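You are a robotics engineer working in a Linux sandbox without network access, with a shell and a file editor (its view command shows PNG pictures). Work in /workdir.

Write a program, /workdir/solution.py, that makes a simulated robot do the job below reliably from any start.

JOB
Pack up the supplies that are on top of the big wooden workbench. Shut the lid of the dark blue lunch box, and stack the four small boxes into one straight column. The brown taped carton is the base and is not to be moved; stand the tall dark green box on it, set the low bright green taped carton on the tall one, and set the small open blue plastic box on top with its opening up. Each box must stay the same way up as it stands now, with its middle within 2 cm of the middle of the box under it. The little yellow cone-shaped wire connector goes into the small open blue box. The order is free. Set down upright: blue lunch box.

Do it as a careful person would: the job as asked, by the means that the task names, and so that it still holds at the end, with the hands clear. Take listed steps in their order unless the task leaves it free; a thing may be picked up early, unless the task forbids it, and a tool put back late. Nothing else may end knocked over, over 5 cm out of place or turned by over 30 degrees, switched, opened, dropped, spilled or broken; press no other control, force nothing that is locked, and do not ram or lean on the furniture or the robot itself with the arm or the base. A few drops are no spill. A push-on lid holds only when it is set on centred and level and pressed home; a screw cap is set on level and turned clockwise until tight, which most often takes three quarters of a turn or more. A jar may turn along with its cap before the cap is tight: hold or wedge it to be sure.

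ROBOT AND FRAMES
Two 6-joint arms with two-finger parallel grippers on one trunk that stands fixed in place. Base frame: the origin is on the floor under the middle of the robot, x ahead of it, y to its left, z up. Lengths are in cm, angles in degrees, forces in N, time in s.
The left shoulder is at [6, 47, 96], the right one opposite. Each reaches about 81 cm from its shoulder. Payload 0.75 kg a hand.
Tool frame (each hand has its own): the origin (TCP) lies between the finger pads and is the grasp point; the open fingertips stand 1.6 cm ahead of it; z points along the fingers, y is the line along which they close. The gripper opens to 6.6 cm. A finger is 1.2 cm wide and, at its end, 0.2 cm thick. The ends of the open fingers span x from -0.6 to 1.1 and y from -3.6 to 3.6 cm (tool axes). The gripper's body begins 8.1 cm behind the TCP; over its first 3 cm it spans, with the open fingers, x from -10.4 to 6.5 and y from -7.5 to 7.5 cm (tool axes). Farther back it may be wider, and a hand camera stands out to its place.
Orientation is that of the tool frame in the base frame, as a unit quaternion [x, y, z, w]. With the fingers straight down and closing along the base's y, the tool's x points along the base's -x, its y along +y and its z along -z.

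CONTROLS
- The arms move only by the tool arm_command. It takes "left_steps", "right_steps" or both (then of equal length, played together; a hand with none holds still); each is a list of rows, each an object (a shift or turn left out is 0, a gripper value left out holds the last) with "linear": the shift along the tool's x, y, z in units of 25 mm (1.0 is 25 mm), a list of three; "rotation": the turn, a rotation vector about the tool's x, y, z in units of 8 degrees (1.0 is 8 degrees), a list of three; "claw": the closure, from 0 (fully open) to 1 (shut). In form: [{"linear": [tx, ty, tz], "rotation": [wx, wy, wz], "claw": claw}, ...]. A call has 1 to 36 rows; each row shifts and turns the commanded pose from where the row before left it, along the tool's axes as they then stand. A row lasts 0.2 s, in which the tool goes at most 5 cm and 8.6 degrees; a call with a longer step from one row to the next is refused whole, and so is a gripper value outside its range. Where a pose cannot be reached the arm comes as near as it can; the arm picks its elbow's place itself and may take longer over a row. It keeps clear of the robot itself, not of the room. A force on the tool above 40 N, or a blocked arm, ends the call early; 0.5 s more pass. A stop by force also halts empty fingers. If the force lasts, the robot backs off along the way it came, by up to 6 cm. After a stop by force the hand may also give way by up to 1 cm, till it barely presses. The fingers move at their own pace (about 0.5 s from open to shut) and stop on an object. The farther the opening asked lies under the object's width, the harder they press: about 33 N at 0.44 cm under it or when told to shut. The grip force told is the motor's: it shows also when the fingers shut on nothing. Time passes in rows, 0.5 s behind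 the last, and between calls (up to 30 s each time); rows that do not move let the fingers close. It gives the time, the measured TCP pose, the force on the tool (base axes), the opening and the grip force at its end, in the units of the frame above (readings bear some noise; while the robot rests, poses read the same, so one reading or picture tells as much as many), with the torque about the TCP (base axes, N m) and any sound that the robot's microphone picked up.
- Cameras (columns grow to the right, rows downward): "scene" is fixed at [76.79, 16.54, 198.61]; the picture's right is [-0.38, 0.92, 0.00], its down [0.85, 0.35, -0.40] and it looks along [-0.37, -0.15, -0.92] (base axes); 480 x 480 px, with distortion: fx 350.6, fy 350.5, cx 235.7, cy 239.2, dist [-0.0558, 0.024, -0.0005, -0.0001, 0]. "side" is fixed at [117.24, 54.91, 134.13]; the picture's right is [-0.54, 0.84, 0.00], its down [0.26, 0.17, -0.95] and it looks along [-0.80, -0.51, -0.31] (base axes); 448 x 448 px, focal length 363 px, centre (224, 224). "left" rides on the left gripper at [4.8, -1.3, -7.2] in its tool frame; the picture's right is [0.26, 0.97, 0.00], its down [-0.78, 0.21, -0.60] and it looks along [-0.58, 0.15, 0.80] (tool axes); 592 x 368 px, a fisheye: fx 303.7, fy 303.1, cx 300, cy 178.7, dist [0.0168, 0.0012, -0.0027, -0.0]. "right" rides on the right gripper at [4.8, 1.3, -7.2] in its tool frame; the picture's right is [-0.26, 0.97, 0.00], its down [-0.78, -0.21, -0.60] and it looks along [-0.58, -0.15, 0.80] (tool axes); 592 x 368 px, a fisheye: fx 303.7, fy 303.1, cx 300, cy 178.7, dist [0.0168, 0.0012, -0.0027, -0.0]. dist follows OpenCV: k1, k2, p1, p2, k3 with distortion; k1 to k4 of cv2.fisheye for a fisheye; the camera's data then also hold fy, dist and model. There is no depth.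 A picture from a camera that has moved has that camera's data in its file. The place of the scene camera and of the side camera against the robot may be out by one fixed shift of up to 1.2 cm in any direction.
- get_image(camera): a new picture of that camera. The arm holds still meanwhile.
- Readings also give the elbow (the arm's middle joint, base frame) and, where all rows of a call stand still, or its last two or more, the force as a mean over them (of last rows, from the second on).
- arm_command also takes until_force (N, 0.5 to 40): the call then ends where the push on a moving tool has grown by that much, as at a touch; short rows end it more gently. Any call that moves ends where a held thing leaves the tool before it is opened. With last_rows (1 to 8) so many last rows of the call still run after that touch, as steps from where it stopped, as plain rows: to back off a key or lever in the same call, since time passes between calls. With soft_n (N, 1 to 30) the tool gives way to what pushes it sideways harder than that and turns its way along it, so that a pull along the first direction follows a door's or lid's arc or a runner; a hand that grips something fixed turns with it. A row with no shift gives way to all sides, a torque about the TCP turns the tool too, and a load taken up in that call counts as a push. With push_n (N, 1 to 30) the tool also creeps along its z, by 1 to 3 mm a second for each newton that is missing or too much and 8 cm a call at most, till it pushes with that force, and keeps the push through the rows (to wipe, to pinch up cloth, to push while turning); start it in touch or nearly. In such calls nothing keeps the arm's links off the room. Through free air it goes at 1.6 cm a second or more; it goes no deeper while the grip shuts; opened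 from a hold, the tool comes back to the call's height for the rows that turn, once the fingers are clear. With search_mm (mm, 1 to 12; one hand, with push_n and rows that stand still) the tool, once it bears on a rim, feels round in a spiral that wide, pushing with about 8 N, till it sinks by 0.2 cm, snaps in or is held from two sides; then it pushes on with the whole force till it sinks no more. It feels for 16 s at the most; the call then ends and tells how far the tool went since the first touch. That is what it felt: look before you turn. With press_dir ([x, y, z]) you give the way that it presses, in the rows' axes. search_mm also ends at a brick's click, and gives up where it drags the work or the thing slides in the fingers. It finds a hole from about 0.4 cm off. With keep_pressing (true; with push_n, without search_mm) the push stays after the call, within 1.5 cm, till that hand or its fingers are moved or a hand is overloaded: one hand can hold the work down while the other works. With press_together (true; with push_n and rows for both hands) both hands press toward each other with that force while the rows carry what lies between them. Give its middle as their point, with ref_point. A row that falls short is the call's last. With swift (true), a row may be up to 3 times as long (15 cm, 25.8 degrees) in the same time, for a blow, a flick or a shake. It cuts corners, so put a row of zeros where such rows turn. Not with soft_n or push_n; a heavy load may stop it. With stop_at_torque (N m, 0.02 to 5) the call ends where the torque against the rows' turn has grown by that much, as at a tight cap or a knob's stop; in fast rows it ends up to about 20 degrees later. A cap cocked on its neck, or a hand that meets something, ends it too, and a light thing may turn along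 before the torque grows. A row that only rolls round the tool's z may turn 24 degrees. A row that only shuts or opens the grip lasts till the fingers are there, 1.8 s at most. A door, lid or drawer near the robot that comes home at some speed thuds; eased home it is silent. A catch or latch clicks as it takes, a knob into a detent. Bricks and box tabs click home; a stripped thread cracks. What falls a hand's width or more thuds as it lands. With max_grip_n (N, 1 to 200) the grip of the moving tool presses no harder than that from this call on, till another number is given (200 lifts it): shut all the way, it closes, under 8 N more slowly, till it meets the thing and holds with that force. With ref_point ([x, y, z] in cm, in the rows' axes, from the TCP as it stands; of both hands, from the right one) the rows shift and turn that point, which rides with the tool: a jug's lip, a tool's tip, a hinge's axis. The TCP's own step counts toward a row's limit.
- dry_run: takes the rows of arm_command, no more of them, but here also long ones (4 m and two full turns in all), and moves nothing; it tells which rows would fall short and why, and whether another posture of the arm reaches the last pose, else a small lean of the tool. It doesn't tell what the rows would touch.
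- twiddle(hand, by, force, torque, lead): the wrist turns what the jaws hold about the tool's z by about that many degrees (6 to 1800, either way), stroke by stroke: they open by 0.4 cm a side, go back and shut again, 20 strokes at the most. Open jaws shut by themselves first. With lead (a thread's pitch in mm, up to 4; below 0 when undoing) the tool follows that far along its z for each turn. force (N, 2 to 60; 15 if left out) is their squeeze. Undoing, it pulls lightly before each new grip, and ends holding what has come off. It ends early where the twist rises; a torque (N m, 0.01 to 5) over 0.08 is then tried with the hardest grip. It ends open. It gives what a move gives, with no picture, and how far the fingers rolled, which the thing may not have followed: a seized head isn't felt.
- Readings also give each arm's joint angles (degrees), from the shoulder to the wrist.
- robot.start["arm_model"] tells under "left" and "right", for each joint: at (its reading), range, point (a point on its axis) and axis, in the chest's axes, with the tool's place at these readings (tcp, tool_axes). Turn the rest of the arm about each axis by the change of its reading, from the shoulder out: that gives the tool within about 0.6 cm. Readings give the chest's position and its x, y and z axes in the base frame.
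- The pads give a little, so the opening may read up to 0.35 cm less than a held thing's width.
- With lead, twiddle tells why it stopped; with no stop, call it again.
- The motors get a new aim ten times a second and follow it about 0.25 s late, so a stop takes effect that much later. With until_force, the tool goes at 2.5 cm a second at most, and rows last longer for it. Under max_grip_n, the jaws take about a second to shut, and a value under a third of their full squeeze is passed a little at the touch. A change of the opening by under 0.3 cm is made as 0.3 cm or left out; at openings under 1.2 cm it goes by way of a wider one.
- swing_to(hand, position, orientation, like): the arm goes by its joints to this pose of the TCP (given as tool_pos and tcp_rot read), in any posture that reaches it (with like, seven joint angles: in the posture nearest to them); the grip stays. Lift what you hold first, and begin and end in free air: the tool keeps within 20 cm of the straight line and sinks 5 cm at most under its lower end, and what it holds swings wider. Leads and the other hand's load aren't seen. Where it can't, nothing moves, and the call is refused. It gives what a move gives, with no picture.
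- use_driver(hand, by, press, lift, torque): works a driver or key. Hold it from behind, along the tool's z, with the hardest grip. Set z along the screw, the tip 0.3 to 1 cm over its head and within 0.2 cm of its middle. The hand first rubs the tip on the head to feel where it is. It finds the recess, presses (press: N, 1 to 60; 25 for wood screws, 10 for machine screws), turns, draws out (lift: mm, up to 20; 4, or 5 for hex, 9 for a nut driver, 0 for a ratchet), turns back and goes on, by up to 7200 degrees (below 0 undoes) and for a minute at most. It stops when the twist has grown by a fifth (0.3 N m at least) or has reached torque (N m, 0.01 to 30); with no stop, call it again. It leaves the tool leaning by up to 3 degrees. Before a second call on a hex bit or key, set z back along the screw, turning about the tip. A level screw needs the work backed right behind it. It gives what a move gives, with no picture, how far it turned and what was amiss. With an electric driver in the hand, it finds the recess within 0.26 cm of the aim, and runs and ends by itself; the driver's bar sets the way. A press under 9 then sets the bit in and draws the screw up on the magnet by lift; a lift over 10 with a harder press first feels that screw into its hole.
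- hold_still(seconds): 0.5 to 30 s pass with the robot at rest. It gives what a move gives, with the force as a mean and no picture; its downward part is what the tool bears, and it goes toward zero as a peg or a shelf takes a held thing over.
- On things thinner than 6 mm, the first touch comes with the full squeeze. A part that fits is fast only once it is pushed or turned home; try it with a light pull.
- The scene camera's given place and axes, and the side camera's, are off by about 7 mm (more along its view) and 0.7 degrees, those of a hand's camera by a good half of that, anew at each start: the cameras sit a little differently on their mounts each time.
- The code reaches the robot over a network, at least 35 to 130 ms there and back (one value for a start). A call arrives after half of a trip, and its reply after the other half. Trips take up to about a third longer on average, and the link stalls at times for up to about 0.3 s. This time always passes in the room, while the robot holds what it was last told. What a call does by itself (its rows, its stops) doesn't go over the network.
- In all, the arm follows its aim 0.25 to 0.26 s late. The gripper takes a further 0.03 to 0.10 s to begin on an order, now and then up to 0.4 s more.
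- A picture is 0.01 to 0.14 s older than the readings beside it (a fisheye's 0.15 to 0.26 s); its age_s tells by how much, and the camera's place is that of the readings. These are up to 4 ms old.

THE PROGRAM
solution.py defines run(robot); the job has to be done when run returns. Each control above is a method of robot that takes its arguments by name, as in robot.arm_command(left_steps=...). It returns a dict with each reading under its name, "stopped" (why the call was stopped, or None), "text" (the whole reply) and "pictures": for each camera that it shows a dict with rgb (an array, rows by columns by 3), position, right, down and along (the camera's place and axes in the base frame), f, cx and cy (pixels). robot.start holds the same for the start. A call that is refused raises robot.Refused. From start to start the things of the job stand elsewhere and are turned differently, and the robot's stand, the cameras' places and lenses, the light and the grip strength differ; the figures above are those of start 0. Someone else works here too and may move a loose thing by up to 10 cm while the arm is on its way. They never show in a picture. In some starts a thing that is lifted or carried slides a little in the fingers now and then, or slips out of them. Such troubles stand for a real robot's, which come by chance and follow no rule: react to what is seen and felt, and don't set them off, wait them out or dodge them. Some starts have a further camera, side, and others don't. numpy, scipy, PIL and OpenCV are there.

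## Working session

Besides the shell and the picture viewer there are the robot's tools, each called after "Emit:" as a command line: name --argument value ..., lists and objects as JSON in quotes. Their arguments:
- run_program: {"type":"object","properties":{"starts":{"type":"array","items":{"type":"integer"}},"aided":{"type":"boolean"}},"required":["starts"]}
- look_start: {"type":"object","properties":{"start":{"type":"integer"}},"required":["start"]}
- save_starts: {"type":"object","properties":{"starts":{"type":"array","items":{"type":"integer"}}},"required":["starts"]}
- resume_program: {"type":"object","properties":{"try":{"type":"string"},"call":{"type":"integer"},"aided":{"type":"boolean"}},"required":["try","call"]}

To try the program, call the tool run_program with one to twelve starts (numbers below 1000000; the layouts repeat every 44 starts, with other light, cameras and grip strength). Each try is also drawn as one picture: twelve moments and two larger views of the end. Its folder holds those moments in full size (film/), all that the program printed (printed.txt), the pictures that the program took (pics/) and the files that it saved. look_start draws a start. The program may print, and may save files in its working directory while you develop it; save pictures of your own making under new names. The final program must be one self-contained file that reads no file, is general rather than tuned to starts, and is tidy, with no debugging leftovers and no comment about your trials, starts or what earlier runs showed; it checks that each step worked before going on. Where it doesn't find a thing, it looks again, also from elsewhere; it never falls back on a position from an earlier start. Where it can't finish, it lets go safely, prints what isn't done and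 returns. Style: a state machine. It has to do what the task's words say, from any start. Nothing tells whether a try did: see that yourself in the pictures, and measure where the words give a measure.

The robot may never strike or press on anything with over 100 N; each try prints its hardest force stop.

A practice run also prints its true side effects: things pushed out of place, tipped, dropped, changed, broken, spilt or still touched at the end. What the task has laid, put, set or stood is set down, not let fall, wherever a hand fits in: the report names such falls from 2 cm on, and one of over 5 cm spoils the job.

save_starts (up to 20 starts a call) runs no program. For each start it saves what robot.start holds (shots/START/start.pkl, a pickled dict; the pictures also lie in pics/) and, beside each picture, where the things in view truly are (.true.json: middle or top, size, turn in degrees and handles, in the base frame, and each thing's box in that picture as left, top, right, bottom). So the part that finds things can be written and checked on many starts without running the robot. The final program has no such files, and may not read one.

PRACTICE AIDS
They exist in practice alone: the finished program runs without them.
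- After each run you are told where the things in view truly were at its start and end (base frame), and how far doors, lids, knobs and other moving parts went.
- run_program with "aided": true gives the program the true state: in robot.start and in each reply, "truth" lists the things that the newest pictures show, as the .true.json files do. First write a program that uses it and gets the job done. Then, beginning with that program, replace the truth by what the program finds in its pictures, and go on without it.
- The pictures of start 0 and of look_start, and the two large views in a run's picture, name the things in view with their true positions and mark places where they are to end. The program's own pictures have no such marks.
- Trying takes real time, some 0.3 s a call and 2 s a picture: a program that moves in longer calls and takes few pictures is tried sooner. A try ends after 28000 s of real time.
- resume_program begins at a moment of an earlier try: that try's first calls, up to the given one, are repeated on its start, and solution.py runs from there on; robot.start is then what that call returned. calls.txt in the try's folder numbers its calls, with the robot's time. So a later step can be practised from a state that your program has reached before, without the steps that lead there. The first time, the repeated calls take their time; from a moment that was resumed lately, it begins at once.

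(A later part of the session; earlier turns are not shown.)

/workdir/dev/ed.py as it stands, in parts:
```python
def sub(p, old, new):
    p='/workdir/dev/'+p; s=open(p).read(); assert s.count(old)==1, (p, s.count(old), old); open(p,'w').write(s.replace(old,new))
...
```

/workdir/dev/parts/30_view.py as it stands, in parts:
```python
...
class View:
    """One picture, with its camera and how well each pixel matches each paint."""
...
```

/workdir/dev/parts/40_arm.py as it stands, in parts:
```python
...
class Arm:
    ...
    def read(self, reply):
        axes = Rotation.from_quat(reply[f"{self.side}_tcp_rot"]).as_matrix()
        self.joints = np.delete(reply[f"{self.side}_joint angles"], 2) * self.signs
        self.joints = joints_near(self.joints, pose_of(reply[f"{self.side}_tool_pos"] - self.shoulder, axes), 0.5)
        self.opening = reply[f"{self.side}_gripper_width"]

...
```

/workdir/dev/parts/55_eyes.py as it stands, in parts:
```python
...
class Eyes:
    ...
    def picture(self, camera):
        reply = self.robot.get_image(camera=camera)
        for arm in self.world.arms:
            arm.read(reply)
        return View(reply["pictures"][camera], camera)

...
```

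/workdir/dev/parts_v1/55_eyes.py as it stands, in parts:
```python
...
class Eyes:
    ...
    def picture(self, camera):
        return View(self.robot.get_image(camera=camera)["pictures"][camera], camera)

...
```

```bash
cd /workdir/dev; cat parts/60_plan.py parts/65_route.py
```

```text
# ---------------------------------------------------------------------------------- planning

def gaps(balls, blocks):
    """The least distance of each set of balls from the blocks."""
    gap = np.full(balls.shape[:-2], 50.0)
    for pose, size in blocks:
        out = np.abs((balls[..., :3] - pose[:3, 3]) @ pose[:3, :3]) - size / 2
        distances = norm(np.maximum(out, 0)) + np.minimum(out.max(-1), 0) - balls[..., 3]
        gap = np.minimum(gap, distances.min(-1))
    return gap


def heights(balls):
    return (balls[..., 2] - balls[..., 3]).min(-1) - BENCH


def strain(joints):
    """The cost of postures that are stretched, folded or near the wrist's dead point."""
    elbow, wrist = joints[..., 2], np.abs(joints[..., 4])
    cost = (4 * ramp(elbow, 60, 28) ** 2 + 3 * ramp(elbow, 135, 165) ** 2
            + 0.5 * ramp(wrist, 14, 4) + 0.5 * ramp(wrist, 70, 120))
    return np.where(allowed(joints), cost, np.inf)


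def posture_costs(arm, poses, blocks, opening=WIDE_OPEN, room=2.5, least=0.25):
    """The cost of putting the tool at each of these poses: `room` around it is ample."""
    joints = arm.joints_at(poses)
    costs = strain(joints)
    reached = np.isfinite(costs)
    balls = arm.balls_at(joints[reached], opening)
    gap = np.minimum(gaps(balls, blocks), heights(balls) + np.minimum(1.5 * heights(balls), 1.2))
    costs[reached] += np.where(gap > least, 4 * ramp(gap, room, least) ** 2, np.inf)
    return costs


def pitched(yaw, pitch):
    """The tool's axes when it points along yaw, dipped by pitch, with its camera underneath."""
    return turn(2, yaw) @ turn(1, 90 + np.asarray(pitch))


def backed(poses, distance):
    return poses @ pose_of(-np.multiply.outer(distance, Z))


@dataclass
class Grasps:
    """Ways to grip a thing: the tool's poses in the thing's frame, how far back along its fingers
    the hand is clear of the thing, and their costs."""
    poses: np.ndarray
    gates: np.ndarray
    costs: np.ndarray
    opening: float

    def __getitem__(self, index):
        return Grasps(self.poses[index], self.gates[index], self.costs[index], self.opening)

    def access(self, arm, places, blocks):
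        """Per place of the thing and per grasp, the cost of going in, lifting and backing out."""
        tools = places[..., None, :, :] @ self.poses
        costs = np.array([posture_costs(arm, poses, blocks, self.opening) for poses in
                          (tools, shifted(tools, 2 * Z), backed(tools, self.gates / 2),
                           backed(tools, self.gates + 1))])
        return costs.max(0) + 0.3 * costs.mean(0)


def box_grasps(box, off_centre_cost):
    """Grips across the box's width near its top, from its near end or from above."""
    length, _, height = box.size
    depths = (2.5, 4) if height > 10 else (1.5, 2.8) if height > 5 else (1.1, 1.7)
    pitch, back, depth = grid(np.r_[12:40:4, 40:91:10], np.linspace(-1, 1, 7) * (length / 2 - 0.9), depths).T
    poses = pose_of(np.c_[-back, 0 * back, height / 2 - depth], pitched(0, pitch))
    slope = np.radians(pitch)
    gates = 1.8 + np.minimum((length / 2 - back + 1.8) / (np.cos(slope) + 1e-6), (depth + 1.8) / np.sin(slope))
    costs = off_centre_cost * (back / 3) ** 2 + 0.2 * (depth == depths[0]) + 0.5 * (back < 0)
    body = carry_balls(poses, hand_balls(WIDE_OPEN)[24:])
    clear = ((back >= 0) | (pitch >= 50)) & (gaps(body, [(np.eye(4), box.size)]) > 1)
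    clear &= heights(body) + BENCH + height / 2 > 0.15
    return Grasps(poses, gates, costs, WIDE_OPEN)[clear]


def connector_grasps():
    """Grips from any side, with the fingertips just above the bench."""
    yaw, pitch = grid(np.arange(0, 360, 15), np.arange(40, 91, 10)).T
    poses = pose_of(axes=pitched(yaw, pitch))
    poses = shifted(poses, -poses[:, :3, :3] @ (FINGERTIP - 0.7 * Z) - 0.1 * Z)
    costs = 0.6 * np.sin(np.radians(yaw)) ** 2 + 0.01 * np.abs(pitch - 70)
    return Grasps(poses, np.full(len(yaw), 5.0), costs, 4.0)


def drop_poses(box, away):
    """Tool poses, in the open box's frame, with the fingertips in it; and their costs.

    The hand leans from the heading `away` in that frame, or from the nearer end of the box.
    """
    end = away - wrap(away, 180)
    way, tilt, roll, along, depth = grid(np.linspace(end, away, 3), np.arange(0, 46, 7.5), [-90, 0, 90],
                                         np.arange(-1, 3.1, 1), np.arange(2.5, 5.6, 0.5)).T
    axes = pitched(way, 90 - tilt) @ turn(2, roll + way - end)
    tips = np.outer(along, turn(2, end) @ X) + np.outer(box.size[2] / 2 - depth, Z)
    poses = pose_of(tips - axes @ FINGERTIP, axes)
    fingers = hand_balls(RELEASE_OPENING)[:24, :3].reshape(6, 4, 3)
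    points = carry(poses, np.linspace(fingers[0], fingers[-1], 26).reshape(-1, 3))
    room = np.maximum((box.size[:2] / 2 - 0.27 - np.abs(points[..., :2])).min(-1),
                      points[..., 2] - box.size[2] / 2).min(-1)
    costs = 1.5 * ramp(room, 0.9, 0.3) + 3 * np.maximum(4.8 - depth, 0)
    return Grasps(poses, depth + 1.8, costs, RELEASE_OPENING)[room > 0.3]


def lid_arc(world, arm):
    """The poses in which the shut fingers push the lid over from behind, and their cost."""
    box = world.lunch_box
    angles = np.r_[105, np.arange(105, 19, -5), 5]
    tips = carry(box.pose @ lid_pose(angles), np.array([[3.2, 0, LID_THICKNESS]]))[:, 0]
    tips[0] -= 3.5 * box.pose[:3, 0]
    tips[-2, :2] = tips[-1, :2]
    facing = heading(box.pose[:3, 0])
    radial = wrap(heading(box.middle - arm.shoulder) - facing)
    yaw, first, last = grid([0, np.clip(radial, -20, 20)], [25, 35, 45], [55, 65, 75]).T[..., None]
    axes = pitched(facing + yaw, last + (first - last) * ramp(angles, 20, 105))
    poses = pose_of(tips - axes @ FINGERTIP, axes)
    costs = posture_costs(arm, poses, world.obstacles(box), 0).max(-1)
    costs += (np.abs(first - 35) + np.abs(last - 75))[:, 0] / 50
    return poses[costs.argmin()], costs.min()


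@dataclass
class Transfer:
    """One arm takes a thing from where it stands, with one grasp, to the column or the bench."""
    cost: float
    arm: Arm
    thing: Thing
    start: np.ndarray
    grasp: Grasps
    place: np.ndarray = None
    support: Thing = None
    joints_at_grip: np.ndarray = None


def cheapest(options):
    return min(options, key=lambda option: option.cost)


class Planner:
    """Chooses the next transfer. A layout maps things to poses, which may be still to come."""

    DETOUR = 2.5
    USUAL_FETCH = 4.5
    HOPELESS = 20.0

    def __init__(self, world):
        self.world = world
        self.fixed = world.obstacles(*world.boxes, world.connector)
        self.layout = {thing: thing.pose for thing in world.placed() if thing is not world.lunch_box}
        self.pending = world.boxes[len(world.column):]
        self.grasps = {box: box_grasps(box, 0.4 if box is world.open_box else 1.2) for box in self.pending}
        for grasps in self.grasps.values():
            grasps.costs += RANDOM.uniform(0, world.whim, len(grasps.costs))

    def blocks(self, layout, *without):
        return self.fixed + [(pose, thing.size) for thing, pose in layout.items() if thing not in without]

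    def ahead(self, layout, box):
        """The layout when it is this box's turn to go on to the column."""
        layout = dict(layout)
        for earlier in self.pending[:self.pending.index(box)]:
            support = self.world.under(earlier)
            layout[earlier] = shifted(layout[support], Z * (support.size[2] + earlier.size[2]) / 2)
        return layout

    def take(self, arm, box, layout):
        """The box's pose with either end towards the hand, and the cost of each grasp on each."""
        ends = layout[box] @ pose_of(axes=turn(2, [0, 180]))
        return ends, self.grasps[box].access(arm, ends, self.blocks(layout, box)) + self.grasps[box].costs

    def put(self, arm, box):
        """The box's poses on the column in every heading, and the cost of each grasp at each."""
        layout, support = self.ahead(self.layout, box), self.world.under(box)
        yaws = np.arange(0, 360, 7.5)
        places = shifted(layout[support] @ pose_of(axes=turn(2, yaws)), Z * (support.size[2] + box.size[2]) / 2)
        costs = self.grasps[box].access(arm, places, self.blocks(layout, box))
        return places, costs + 0.5 * np.abs(np.sin(np.radians(yaws)))[:, None]

    def stack(self, arm, box):
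        (ends, take), (places, put) = self.take(arm, box, self.layout), self.put(arm, box)
        costs = take.min(0) + put.min(0)
        best = costs.argmin()
        return Transfer(costs[best], arm, box, ends[take[:, best].argmin()], self.grasps[box][best],
                        places[put[:, best].argmin()], self.world.under(box))

    def drop(self, arm, layout):
        """How the arm best reaches into the open box, and the cost."""
        box = self.world.open_box
        drops = drop_poses(box, heading(layout[box][:3, 3] - arm.shoulder) - heading(layout[box][:3, 0]))
        costs = drops.costs + 0.5 * drops.access(arm, layout[box], self.blocks(layout, box, self.world.connector))
        return drops[costs.argmin()], costs.min()

    def fetch(self, layout):
        connector, grasps, options = self.world.connector, connector_grasps(), []
        for arm in self.world.arms:
            costs = grasps.access(arm, layout[connector], self.blocks(layout, connector)) + grasps.costs
            if np.isfinite(costs.min()):
                costs += self.drop(arm, layout)[1]
            options.append(Transfer(costs.min(), arm, connector, layout[connector], grasps[costs.argmin()]))
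        return cheapest(options)

    def fetches(self, layout):
        """The connector's transfer before each of the boxes that are still to be stacked."""
        return [self.fetch(self.ahead(layout, box)) for box in self.pending]

    def hindrances(self, layout):
        """How hard each thing will be to get at when its turn comes."""
        costs = {box: min(self.take(arm, box, self.ahead(layout, box))[1].min() for arm in self.world.arms)
                 for box in self.pending}
        if self.world.connector in layout:
            costs[self.world.connector] = max(cheapest(self.fetches(layout)).cost - self.USUAL_FETCH, 0)
        return {thing: min(cost, self.HOPELESS) for thing, cost in costs.items()}

    def free_spots(self, box):
        """Poses on the bench among the things of the job, in every heading, and their costs."""
        front = self.world.front
        x, y, yaw = grid(np.arange(front + 3, CLUTTER_X - 8, 2.5), np.arange(-45, 46, 3.0),
                         np.arange(0, 360, 15.0)).T
        spots = pose_of(np.c_[x, y, np.full_like(x, BENCH + box.size[2] / 2)], turn(2, yaw)).reshape(-1, 24, 4, 4)
        foot = carry_balls(spots, box.balls()[box.balls()[:, 2] < 0.01 - box.size[2] / 2] + [0, 0, 1, 0])
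        gap = gaps(foot, self.blocks(self.layout, box))
        return spots, np.where((foot[..., 0].min(-1) > front) & (gap > 2), 2 * ramp(gap, 5, 2), np.inf)

    def by_spot(self, arm, box, spots, blocks, costs):
        """For each spot, the best of the grasps with these costs elsewhere, and its whole cost."""
        chosen = np.argsort(costs)[:24]
        chosen = chosen[costs[chosen] <= costs.min() + 2]
        table = np.full(spots.shape[:2] + (len(chosen),), np.inf)
        if np.isfinite(costs.min()):
            facing = np.abs(wrap(heading(spots[..., :3, 0]) - heading(spots[..., :3, 3] - arm.shoulder))) < 110
            table[facing] = self.grasps[box][chosen].access(arm, spots[facing], blocks) + costs[chosen]
        return chosen[table.argmin(-1)], table.min(-1)

    def set_aside(self, box, limit=np.inf):
        """The best transfer of a box to a spot on the bench from which it can go on, or None.

        Its cost takes in the way on to the column and what the other things are hindered by then.
        """
        spots, costs = self.free_spots(box)
        spots[np.isinf(costs)] = np.nan
        later = self.blocks(self.ahead(self.layout, box), box)
        onward = np.min([self.by_spot(arm, box, spots, later, self.put(arm, box)[1].min(0)
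                                      + self.grasps[box].costs)[1] for arm in self.world.arms], axis=0)
        costs += np.minimum(onward, np.roll(onward, 12, 1)) + self.DETOUR
        transfer = None
        for arm in self.world.arms:
            ends, take = self.take(arm, box, self.layout)
            grasps, totals = self.by_spot(arm, box, spots, self.blocks(self.layout, box), take.min(0))
            totals += costs
            for _ in range(10):
                best = np.unravel_index(totals.argmin(), totals.shape)
                if totals[best] >= limit:
                    break
                hindrances = self.hindrances({**self.layout, box: spots[best]})
                cost = totals[best] + sum(hindrances.values()) - hindrances[box]
                if cost < limit:
                    limit, end = cost, ends[take[:, grasps[best]].argmin()]
                    transfer = Transfer(cost, arm, box, end, self.grasps[box][grasps[best]], spots[best])
                totals[norm(spots[..., :2, 3] - spots[best][:2, 3]) < 7] = np.inf
        return transfer

    def next_transfer(self):
        """The connector or the next box, unless it pays to move some box on the bench first."""
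        arms, first, top = self.world.arms, self.pending[0], self.world.pile[-1]
        if top in self.pending[1:]:
            transfer = self.set_aside(top)
            if transfer is None:
                raise Trouble(f"no arm can take the {top.name} off the column")
            return transfer
        fetches = self.fetches(self.layout) if self.world.connector in self.layout else []
        fetch_now = fetches and fetches[0].cost < cheapest(fetches).cost + 0.5
        if fetch_now and fetches[0].cost < self.USUAL_FETCH + self.DETOUR:
            return fetches[0]
        direct = cheapest(self.stack(arm, first) for arm in arms)
        hindrances = self.hindrances(self.layout)
        transfer, gain = fetches[0] if fetch_now else direct, 0
        for box in self.pending:
            least = min((self.put(arm, box)[1] + self.grasps[box].costs).min() for arm in arms)
            own = min(direct.cost, 2 * self.HOPELESS) if box is first else least + hindrances[box]
            cost = own + sum(hindrances.values()) - hindrances[box]
            detour = self.set_aside(box, cost - gain) if cost - gain > least + self.DETOUR else None
            if detour:
                transfer, gain = detour, cost - detour.cost
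        if np.isinf(transfer.cost):
            raise Trouble(f"no arm can take the {first.name} to the column")
        return transfer


def levelled(arm, path):
    """The path with its wrist joints bent so that the load stays upright between the ends."""
    def tilts(joints):
        return (arm.pose_at(joints) @ arm.grip)[..., :2, 2]

    wanted = np.linspace(tilts(path[0]), tilts(path[-1]), len(path))
    path = path.copy()
    for _ in range(4):
        misses = wanted - tilts(path)
        slopes = (tilts(path[:, None] + 0.01 * np.eye(6)[3:]) - tilts(path)[:, None]) / 0.01
        square = np.swapaxes(slopes, 1, 2) @ slopes + 2e-5 * np.eye(2)
        path[:, 3:] += np.clip((slopes @ np.linalg.solve(square, misses[..., None]))[..., 0], -15, 15)
    upright = norm(wanted - tilts(path)).max() < 0.15 and np.abs(np.diff(path, axis=0)).max() < 9
    return path if upright else None


class Router:
    """Finds a path of joints for one arm, clear of the things, the bench and the other arm."""

    def __init__(self, world, arm, room):
        self.arm, self.room = arm, room
        self.blocks = world.obstacles() + world.other(arm).blocks()
        self.load = None if arm.load is None else carry_balls(arm.grip, arm.load.balls())
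        self.upright = arm.load in world.boxes

    def clearances(self, joints):
        balls = self.arm.balls_at(joints)
        if self.load is not None:
            balls = np.concatenate([balls, carry_balls(self.arm.pose_at(joints), self.load)], -2)
        return np.minimum(gaps(balls, self.blocks), heights(balls))

    def through(self, *stops):
        """The path through these joints, or None if it comes too near something."""
        path = [stops[0][None]]
        for start, end in zip(stops[:-1], stops[1:]):
            path.append(np.linspace(start, end, int(np.abs(end - start).max() / 2) + 2)[1:])
        path = np.concatenate(path)
        path = levelled(self.arm, path) if self.upright else path
        if path is None or not allowed(path[len(path) // 8 + 1:]).all():
            return None
        gone = np.r_[0, np.cumsum(norm(np.diff(self.arm.pose_at(path)[:, :3, 3], axis=0)))]
        clearances = self.clearances(path)
        needed = np.minimum(clearances[0] + 0.12 * gone, clearances[-1] + 0.12 * (gone[-1] - gone)) - 0.3
        return path if (clearances > np.minimum(needed, self.room)).all() else None

    def stops_near(self, joints):
        """Postures a little above and behind one, the nearest first."""
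        pose = self.arm.pose_at(joints)
        inward = (self.arm.shoulder - pose[:3, 3]) * [1, 1, 0]
        moves = [up * Z + back * way for up in (0, 5, 11, 19, 28) for back in (0, 6, 14, 24)
                 for way in (-pose[:3, 2], inward / norm(inward)) if up or back]
        stops = nearest_wrist(self.arm.joints_at(shifted(pose, np.array(sorted(moves, key=norm)))), joints)
        stops = stops[allowed(stops) & (stops[:, 2] > min(joints[2], 42))]
        return [stop for stop in stops if self.clearances(stop) > self.room]

    def route(self, goal):
        start = self.arm.joints
        path = self.through(start, goal)
        if path is not None:
            return path
        firsts = [stop for stop in self.stops_near(start) if self.through(start, stop) is not None]
        lasts = [stop for stop in self.stops_near(goal) if self.through(stop, goal) is not None]
        ways = [[stop] for stop in firsts + lasts] + list(itertools.product(firsts, lasts))
        ways.sort(key=lambda way: norm(np.diff([start, *way, goal], axis=0)[:, :3]).sum())
        ways = ways[:60] + ways[60::max(len(ways) // 120, 1)]
        if not self.upright:
            ways += [[first, self.arm.home, last] for first in firsts[::4] for last in lasts[::4]]
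        for way in ways:
            path = self.through(start, *way, goal)
            if path is not None:
                return path
        return None


def nearest_wrist(joints, like):
    """Of the wrist's two postures, the one nearer to `like` that leaves room to move."""
    other = flipped(joints)
    nearer = (norm(other - like) < norm(joints - like)) & (np.abs(other[..., [3, 5]]).max(-1) < 130)
    return np.where((nearer & allowed(other))[..., None], other, joints)


def viewpoints(world, arm, sights, distance, elevation, room, facing=None):
    """Poses from which the hand's camera sees the things at the given poses, the best first.

    `distance`, `elevation` and the heading `facing` are what is liked, not what must be.
    """
    points = np.concatenate([thing.corners(pose) * 0.8 + pose[:3, 3] * 0.2 for thing, pose in sights])
    target = (points.min(0) + points.max(0)) / 2
    radial = heading(target - arm.shoulder)
    yaw, slope, far, above = grid(radial + np.arange(-48, 49, 12), np.arange(-5, 76, 8),
                                  distance * np.array([0.8, 1, 1.2, 1.5, 1.9]), [0, 8, 18]).T
    spread = np.degrees(np.arctan(np.ptp(points[:, 2]) * 0.62 / far))
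    angle = np.radians(np.maximum(spread + 9, 15) + above)
    axes = pitched(yaw, slope + np.degrees(angle))
    ray = np.c_[-np.sin(angle), -0.13 * np.sign(arm.mount[1, 3]) * np.sin(angle), np.cos(angle)]
    poses = pose_of(target - (axes @ (arm.mount[:3, 3] + ray * far[:, None])[..., None])[..., 0], axes)
    other = world.other(arm)
    costs = posture_costs(arm, poses, world.obstacles() + other.blocks() + [
        (pose, thing.size) for thing, pose in sights], room=room * 1.5, least=room)
    costs += 3 * np.abs(np.log(far / distance)) + np.abs(slope - elevation) / 25 + above / 40
    costs += np.abs(wrap(yaw - (radial if facing is None else facing))) / 60
    costs += RANDOM.uniform(0, world.whim, len(costs))
    best = np.argsort(costs)[:150]
    best = best[np.isfinite(costs[best])]
    blocks, balls = world.blocks(*[thing for thing, _ in sights]), other.balls_at(other.joints)
    hidden = [hidden_behind((poses[index] @ arm.mount)[:3, 3], points, blocks, balls).mean() for index in best]
    return poses[best[np.argsort(costs[best] + 6 * np.array(hidden))]]
```

```bash
cd /workdir/dev; cat parts/70_skills.py parts/80_job.py
```

```text
# ------------------------------------------------------------------------------------ skills

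class Skills:
    """The single acts that the job is made of. Each checks itself and raises Trouble if it fails."""

    def __init__(self, world, eyes):
        self.world, self.eyes = world, eyes

    def travel(self, arm, goals, room=3.5):
        """Go to the first of these postures that a clear path leads to."""
        def first_path():
            for router in (Router(self.world, arm, room * share) for share in (1, 0.5)):
                for path in (router.route(goal) for goal in goals if allowed(goal)):
                    if path is not None:
                        return path
            raise Trouble(f"no clear way for the {arm.side} arm")

        arm.persist(first_path, 3.0 if arm.load else 4.0)

    def go(self, arm, poses, room=3.5):
        joints = arm.joints_at(np.reshape(poses, (-1, 4, 4)))
        self.travel(arm, [*nearest_wrist(joints, arm.joints), *joints[:1]], room)

    def park(self, arm):
        if np.abs(arm.joints - arm.home).max() > 3:
            self.travel(arm, [arm.home])
        arm.extra_lag[:] = 0

    def withdraw(self, arm):
        """Take an empty hand out from between the things, back along its fingers, and park it."""
        if gaps(arm.balls_at(arm.joints), self.world.blocks()) < 2.5:
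            with contextlib.suppress(Trouble):
                arm.slide(shifted(backed(arm.pose, 6), Z), within=3)
        self.park(arm)

    def other_views(self):
        """Pictures of the bench by every camera, from one place after another."""
        for camera in ("scene", "side"):
            if camera in self.eyes.robot.start["pictures"]:
                yield self.eyes.picture(camera)
        for inward, arm in itertools.product((40, 0, 70), self.world.arms):
            way = turn(2, -inward * arm.outward) @ X
            with contextlib.suppress(Trouble):
                arm.set_opening(WIDE_OPEN)
                self.go(arm, pose_of(arm.shoulder + 36 * way + 26 * Z, pitched(heading(way), 75)), 7)
                view = self.eyes.hand_view(arm)
                self.park(arm)
                yield view

    def look_at(self, arm, thing, poses, room):
        """Sight a thing from the best of these viewpoints, and from elsewhere if that fails."""
        for _ in range(2):
            self.go(arm, poses[:4], room + 0.5)
            if self.eyes.sight(arm, thing):
                return
            poses = poses[norm(poses[:, :3, 3] - arm.pose[:3, 3]) > 6]
        raise Trouble(f"the {thing.name} is not where it was")

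    def inspect(self, arm, thing, distance=24, elevation=35, room=3.0, facing=None):
        self.look_at(arm, thing, viewpoints(self.world, arm, [(thing, thing.pose)], distance, elevation, room,
                                            facing), room)

    def shut_lid(self):
        """Push the lid over, then press on it harder and harder until its catch clicks."""
        world, box = self.world, self.world.lunch_box
        arm = min(world.arms, key=lambda arm: lid_arc(world, arm)[1])
        poses, cost = lid_arc(world, arm)
        if np.isinf(cost):
            raise Trouble("no arm can reach the lid")
        poses = poses if world.lid_angle else poses[[-2, -2, -1]]
        before, clicks = box.middle, arm.clicks
        arm.set_opening(0, max_grip_n=10)
        self.go(arm, poses[0])
        if self.eyes.survey(self.eyes.picture("scene"), [box]) or norm(box.middle - before) > 1.5:
            raise Trouble("the lunch box is not where it was")
        arm.follow(arm.line(poses[1:-1]), 1.2, touching=True)
        world.set_lid(0)
        arm.touch_down(shifted(poses[-1], Z), 3.5)
        with contextlib.suppress(Stopped):
            for force in range(4, 38, 3):
                if arm.clicks == clicks:
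                    arm.press(force)
        arm.slide(poses[-2], within=1.5)
        world.latched = arm.clicks > clicks
        if not world.latched:
            raise Trouble("the lid's catch did not click")

    def enter(self, arm, thing, grasp, tolerance):
        """Line the fingers up with a thing by the hand's camera, then go in along them."""
        self.go(arm, backed(thing.pose @ grasp.poses, grasp.gates + 1.2))
        for attempt in range(7):
            if not self.eyes.sight(arm, thing):
                raise Trouble(f"the {thing.name} does not show in front of the fingers")
            gate = backed(thing.pose @ grasp.poses, grasp.gates)
            off = np.abs(inverse(gate) @ arm.pose)[:2, 3]
            if attempt and (off < np.array(tolerance) + 0.02 * attempt).all():
                return arm.slide(thing.pose @ grasp.poses)
            arm.slide(gate, within=min(tolerance))
        raise Trouble(f"the fingers do not line up with the {thing.name}")

    def pick(self, transfer):
        arm, thing, grasp = transfer.arm, transfer.thing, transfer.grasp
        thing.pose = transfer.start
        arm.set_opening(WIDE_OPEN)
        self.inspect(arm, thing, facing=heading((thing.pose @ grasp.poses)[:3, 2]))
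        arm.set_opening(grasp.opening)
        self.enter(arm, thing, grasp, (0.35, 0.2 if thing is self.world.connector else 0.1))
        with contextlib.suppress(Stopped):
            arm.set_opening(0, max_grip_n=thing.squeeze)
        if not thing.fills(arm.opening):
            self.let_go(arm, grasp)
            raise Trouble(f"the fingers missed the {thing.name}")
        place = (inverse(thing.pose) @ arm.pose)[:3, 3]
        if thing is not self.world.connector:
            place[1] = 0
        arm.load, arm.grip = thing, inverse(pose_of(place, grasp.poses[:3, :3]))
        transfer.joints_at_grip = arm.joints
        arm.slide(shifted(arm.pose, 2.5 * Z), pace=0.8, within=1)

    def set_down(self, transfer, tool):
        """Lower the load by feel to where it stands when the tool has about this pose."""
        arm, thing = transfer.arm, transfer.thing
        self.go(arm, shifted(tool, 4.5 * Z))
        arm.touch_down(shifted(tool, 3.5 * Z), 7, step=0.7)
        self.let_go(arm, transfer.grasp)
        thing.pose = thing.stood_under(thing.pose)

    def put_back(self, transfer):
        """Set the load down again where it was taken up."""
        arm = transfer.arm
        with contextlib.suppress(Stopped):
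            arm.slide(shifted(arm.pose, 2.5 * Z), within=2)
        self.set_down(transfer, arm.pose_at(transfer.joints_at_grip))
        transfer.thing.pose = transfer.start

    def let_go(self, arm, grasp):
        if arm.load:
            arm.load.pose = arm.pose @ arm.grip
        arm.load = None
        arm.set_opening(max(grasp.opening, arm.opening + 0.6))
        arm.slide(backed(arm.pose, grasp.gates + 1), within=1.5)

    def stow(self, arm):
        """Take the connector in the hand down into the open box."""
        world, planner = self.world, Planner(self.world)
        drop, cost = planner.drop(arm, planner.layout)
        if np.isinf(cost):
            raise Trouble("the open box is out of reach")
        self.inspect(arm, world.open_box, elevation=50)
        self.enter(arm, world.open_box, drop, (0.2, 0.3))
        world.stowed = True
        self.let_go(arm, drop)
        self.park(arm)
        if self.eyes.spilt(self.eyes.picture("scene")):
            world.stowed = False
            raise Trouble("the wire connector lies beside the open box")

    def watch(self, watcher, arm, goal):
        """Correct by the other hand's camera how the load sits in the hand; its miss of a goal."""
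        load = self.eyes.gauge(watcher, arm.load, arm.pose @ arm.grip)
        arm.grip = inverse(arm.pose) @ load
        return between(load, goal)

    def hover(self, watcher, arm, goal):
        """Bring the load level to a pose in the air."""
        for attempt in range(5):
            arm.slide(goal @ inverse(arm.grip), pace=0.8, within=0.25)
            miss = self.watch(watcher, arm, goal)
            if norm(miss[:2]) < 0.4 + 0.1 * attempt and norm(miss[3:5]) < 2.5 + 0.5 * attempt:
                return
        raise Trouble(f"the {arm.load.name} does not come over its place")

    def stack(self, transfer):
        """Set a box on the column while the other hand's camera watches it."""
        world, arm, box, support = self.world, transfer.arm, transfer.thing, transfer.support
        watcher, place = world.other(arm), transfer.place.copy()
        inward = (arm.shoulder - place[:3, 3]) * [1, 1, 0]
        self.go(arm, shifted(place, 4.5 * Z + 4 * inward / norm(inward)) @ inverse(arm.grip))
        watcher.set_opening(WIDE_OPEN)
        sights = [(box, place), (support, support.pose), (box, arm.pose @ arm.grip)]
        self.look_at(watcher, support, viewpoints(world, watcher, sights, 28, 35, 4), 3)
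        if norm(self.watch(watcher, arm, arm.pose @ arm.grip)[:3]) > 1.5:
            arm.slide(sights[-1][1] @ inverse(arm.grip), pace=0.8, within=1)
            self.eyes.sight(watcher, support)
        place[:2, 3] = support.middle[:2]
        for tolerance in (0.7, 0.9, 1.2):
            self.hover(watcher, arm, shifted(place, 1.6 * Z))
            arm.touch_down(place @ inverse(arm.grip))
            miss = self.watch(watcher, arm, place)
            if max(norm(miss[:2]), abs(miss[2])) < tolerance:
                break
            arm.slide(shifted(arm.pose, 1.5 * Z), pace=0.8, within=1)
        else:
            raise Trouble(f"the {box.name} does not settle on its place")
        level = support.middle[2] + support.size[2] / 2
        self.let_go(arm, transfer.grasp)
        box.pose = box.stood_under(box.pose, level)
        box.pose = box.stood_under(self.eyes.gauge(watcher, box, box.pose), level)

    def measure_pile(self):
        """Measure from both sides how each box of the pile stands on the one under it."""
        world, pile = self.world, self.world.pile
        weights, sums = np.zeros((len(pile) - 1, 3, 3)), np.zeros((len(pile) - 1, 3))
        for arm in world.arms:
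            with contextlib.suppress(Trouble):
                arm.set_opening(WIDE_OPEN)
                self.look_at(arm, pile[-1], viewpoints(world, arm, [(box, box.pose) for box in pile], 34, 25, 5), 4)
                view = self.eyes.hand_view(arm)
                seen = [self.eyes.measure(view, box, box.pose, [0.7, 0.7, 0.15, 0.5, 0.5, 4],
                                          [1.8, 1.8, 0.3, 1, 1, 12])
                        for box in pile]
                ray = (pile[-1].middle - view.pose[:3, 3]) * [1, 1, 0]
                weight = np.eye(3) - 0.85 * np.outer(ray, ray) / (ray @ ray)
                for index, (lower, upper) in enumerate(zip(seen, seen[1:])):
                    if lower is not None and upper is not None:
                        weights[index] += weight
                        sums[index] += weight @ (upper - lower)[:3, 3]
            self.park(arm)
        for index in reversed(range(len(pile) - 1)):
            if not weights[index].any():
                raise Trouble(f"the {pile[index + 1].name} does not show on the {pile[index].name}")
            middle = pile[index + 1].middle - np.linalg.solve(weights[index], sums[index])
            pile[index].pose = shifted(pile[index].pose, (middle - pile[index].middle) * [1, 1, 0])


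# --------------------------------------------------------------------------------------- job

class State(Enum):
    SURVEY = auto()
    SEARCH = auto()
    ALIGN = auto()
    PLAN = auto()
    LID = auto()
    PICK = auto()
    STOW = auto()
    SET_ASIDE = auto()
    STACK = auto()
    CHECK = auto()
    RECOVER = auto()
    FINISH = auto()
    DONE = auto()


class Job:
    """The state machine: each state has a method of its name that returns the next state."""

    MOST_TROUBLES = 14
    TRIES_AT_LID = TRIES_AT_SEARCH = 3

    def __init__(self, robot):
        self.world = World(robot)
        self.eyes = Eyes(robot, self.world)
        self.skills = Skills(self.world, self.eyes)
        self.failures = (Trouble, robot.Refused)
        self.troubles = Counter()
        self.transfer, self.missing = None, []
        self.aligned = self.checked = False

    def run(self):
        state = State.SURVEY
        while state is not State.DONE:
            try:
                state = getattr(self, state.name.lower())()
            except self.failures as trouble:
                print(f"{state.name}: {trouble}")
                self.troubles[state] += 1
                hopeless = (sum(self.troubles.values()) > self.MOST_TROUBLES
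                            or self.troubles[State.SEARCH] >= self.TRIES_AT_SEARCH)
                state = State.FINISH if hopeless else State.RECOVER

    def survey(self):
        for arm in sorted(self.world.arms, key=lambda arm: -arm.pose[0, 3]):
            self.skills.park(arm)
        self.missing = self.eyes.survey(self.eyes.picture("scene"), self.world.standing())
        return State.SEARCH if self.missing else State.PLAN

    def search(self):
        """Look for what is missing from elsewhere. The boxes are stacked even without the connector."""
        for view in self.skills.other_views():
            self.missing = self.eyes.survey(view, self.missing, insist=True)
            if not self.missing:
                return State.PLAN
        if self.missing != [self.world.connector]:
            raise Trouble(f"the {self.missing[0].name} is not to be found")
        self.world.connector.pose = None
        return State.PLAN

    def align(self):
        """A first look by each hand from well away ties its camera to the scene camera."""
        for arm in self.world.arms:
            box = min(self.world.boxes[1:], key=lambda box: norm(box.middle - arm.shoulder))
            arm.set_opening(WIDE_OPEN)
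            self.skills.inspect(arm, box, distance=36, elevation=45, room=7)
            self.skills.park(arm)
        self.aligned = True
        return State.PLAN

    def plan(self):
        world = self.world
        stacked = world.column == world.boxes
        if not self.aligned:
            return State.ALIGN
        if not world.latched and self.troubles[State.LID] < self.TRIES_AT_LID:
            return State.LID
        if not self.checked and (stacked or world.pile != world.column):
            return State.CHECK
        if stacked:
            return State.FINISH
        self.transfer = Planner(world).next_transfer()
        return State.PICK

    def lid(self):
        self.skills.shut_lid()
        return State.SURVEY

    def pick(self):
        self.checked = False
        self.skills.pick(self.transfer)
        if self.transfer.thing is self.world.connector:
            return State.STOW
        return State.STACK if self.transfer.support else State.SET_ASIDE

    def stow(self):
        self.skills.stow(self.transfer.arm)
        self.world.whim = 0.0
        return State.SURVEY

    def set_aside(self):
        self.skills.set_down(self.transfer, self.transfer.place @ inverse(self.transfer.arm.grip))
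        return State.SURVEY

    def stack(self):
        self.skills.stack(self.transfer)
        self.world.whim = 0.0
        return State.SURVEY

    def check(self):
        self.skills.measure_pile()
        self.checked = True
        return State.PLAN

    def recover(self):
        """Empty the hands, park them, and start afresh from what the cameras show."""
        for arm in sorted(self.world.arms, key=lambda arm: arm.load is not None):
            if arm.load:
                self.skills.put_back(self.transfer)
            self.skills.withdraw(arm)
        for arm in self.world.arms:
            arm.forget_error()
        self.aligned = self.checked = False
        self.world.whim += 0.6
        return State.SURVEY

    def finish(self):
        """Leave the hands empty and clear, and tell how the job stands."""
        world = self.world
        for arm in sorted(world.arms, key=lambda arm: arm.load is not None):
            with contextlib.suppress(*self.failures):
                if arm.load:
                    self.skills.put_back(self.transfer)
            with contextlib.suppress(*self.failures):
                if arm.load:
                    arm.touch_down(arm.pose, arm.pose[2, 3] - BENCH)
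                    self.skills.let_go(arm, self.transfer.grasp)
                self.skills.withdraw(arm)
        undone = [f"the {thing.name} was not found" for thing in self.missing]
        undone += [f"the {box.name} is not on the column" for box in world.boxes[len(world.column):]]
        if not undone and not self.checked:
            undone.append("the column could not be measured")
        if not world.stowed:
            undone.append("the wire connector is not in the open box")
        if not world.latched:
            undone.append("the lunch box's lid is not latched")
        print("Not done: " + "; ".join(undone) if undone else "The job is done.")
        return State.DONE


def run(robot):
    Job(robot).run()
```

```bash
cd /workdir/dev; cat ed.py; python3 - <<'E'
from ed import *
sub('parts/55_eyes.py','''        reply = self.robot.get_image(camera=camera)
        for arm in self.world.arms:
            arm.read(reply)
        return View(reply["pictures"][camera], camera)''','''        return View(self.robot.get_image(camera=camera)["pictures"][camera], camera)''')
E
./mk.sh x6.py; cat lg.sh; cat c3.py; python3 lay.py 5 36 41
```

```text
def sub(p, old, new):
    p='/workdir/dev/'+p; s=open(p).read(); assert s.count(old)==1, (p, s.count(old), old); open(p,'w').write(s.replace(old,new))
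def cut(p, a, b, new):
    p='/workdir/dev/'+p; s=open(p).read(); i=s.index(a); j=s.index(b,i+1) if b else len(s); open(p,'w').write(s[:i]+new+s[j:])
2049 ../solution.py
#!/bin/bash
# compact log of a run
grep "==\|!!!\|watch\|FAIL\|click\|max_grip\|Error\|stopped" /workdir/runs/$1/log.txt | grep -v "PLAN\|SURVEY\|== place\|===== PICK\|^  #.*stopped in" | cut -c1-${2:-200}
from vis import *
np.set_printoptions(linewidth=200,suppress=True,precision=2)
NAMES={'base':'box of cabinet screws','tall_box':'screw box','low_box':'box of brads','open_box':'wall box','connector':'wire connector'}
def mkworld(s):
    class R: start=pickle.load(open(f'/workdir/shots/{s}/start.pkl','rb'))
    w=World(R); T=truth(s)
    for k,n in NAMES.items(): getattr(w,k).pose=tp(T[n])
    pv=T['lunch box lid']['pivot']; w.lunch_box.pose=pose_of((pv[0]+7.1,pv[1],92.15))
    for a in w.arms: a.joints=a.aim=a.home.copy()
    w.front=min(t.corners()[:,0].min() for t in w.standing())-.5
    return w
def desc(t):
    g=t.grasp; P=g.poses; q=t.arm.joints_at(t.start@P); s='%s%s p%2.0f u%.1f q%.0f'%(t.thing.name.split()[0][0].upper(),t.arm.side[0],np.degrees(np.arcsin(-P[2,2])),-P[0,3],q[2])
    if t.place is not None: s+='>%.0f'%t.arm.joints_at(t.place@P)[2]+('' if t.support else '@%s%+.0f'%(t.place[:2,3].round().astype(int),heading(t.place[:3,0])))
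    return s
def simulate(w):
    out=[]
    try:
        for k in range(10):
            if len(w.column)==4: break
            p=Planner(w); t=p.next_transfer()
            if t.thing is w.connector:
                d,c=p.drop(t.arm,p.layout); out.append(desc(t)[:6]+' tip%.1f c%.1f'%(carry(d.poses,FINGERTIP[None])[0,2]+3.2,t.cost)); w.stowed=True
            else: out.append(desc(t)+(' c%.1f'%t.cost if t.support else '')); t.thing.pose=t.place
    except Trouble as e: out.append('!!! '+str(e))
    if not w.stowed: out.append('NOT STOWED')
    return ' | '.join(out)
if __name__=='__main__':
  for s in (range(int(sys.argv[1]),int(sys.argv[2])) if len(sys.argv)==3 else map(int,sys.argv[1].split(','))):
    w=mkworld(s); t0=time.time(); lc=min(lid_arc(w,a)[1] for a in w.arms); w.set_lid(0)
    print('%2d'%s,'L%.1f'%lc,simulate(w),'%.0fs'%(time.time()-t0),flush=True)
```

Emit:
run_program --starts '[5]' --aided true

```text
start 5: the program ran to its end; ended at 184 s after 137 calls; force stops 0; side effects: none; picture: runs/019_start5/film.png
truly, at the start (base frame, cm): lunch box lid middle [47.8, -34.0, 101.0], turned to 105.0 degrees (shut 0.0, open 105.0); screw box middle [58.5, -3.6, 97.5], turned 0.0 degrees; box of cabinet screws middle [57.4, 7.9, 93.0], turned 112.0 degrees; box of brads middle [69.3, 9.7, 92.0], turned 0.0 degrees; wall box middle [66.7, 42.8, 93.5], turned 0.0 degrees; wire connector middle [58.8, 26.2, 91.2], turned 49.0 degrees; lunch box middle [59.0, -34.0, 92.1], turned 90.0 degrees
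truly, at the end (base frame, cm): lunch box lid middle [47.8, -34.0, 101.0], turned to 105.0 degrees (shut 0.0, open 105.0); screw box middle [58.5, -3.6, 97.5], turned 0.0 degrees; box of cabinet screws middle [57.2, 8.3, 93.0], turned 112.0 degrees; box of brads middle [69.3, 9.7, 92.0], turned 0.0 degrees; wall box middle [66.7, 42.8, 93.5], turned 0.0 degrees; wire connector middle [58.8, 26.2, 91.2], turned 49.0 degrees
truly, parts that move: lunch box lid turns from 0 (shut) to 105 (open) degrees: 105 at the start, 105 to 105 on the way, 105 at the end
```

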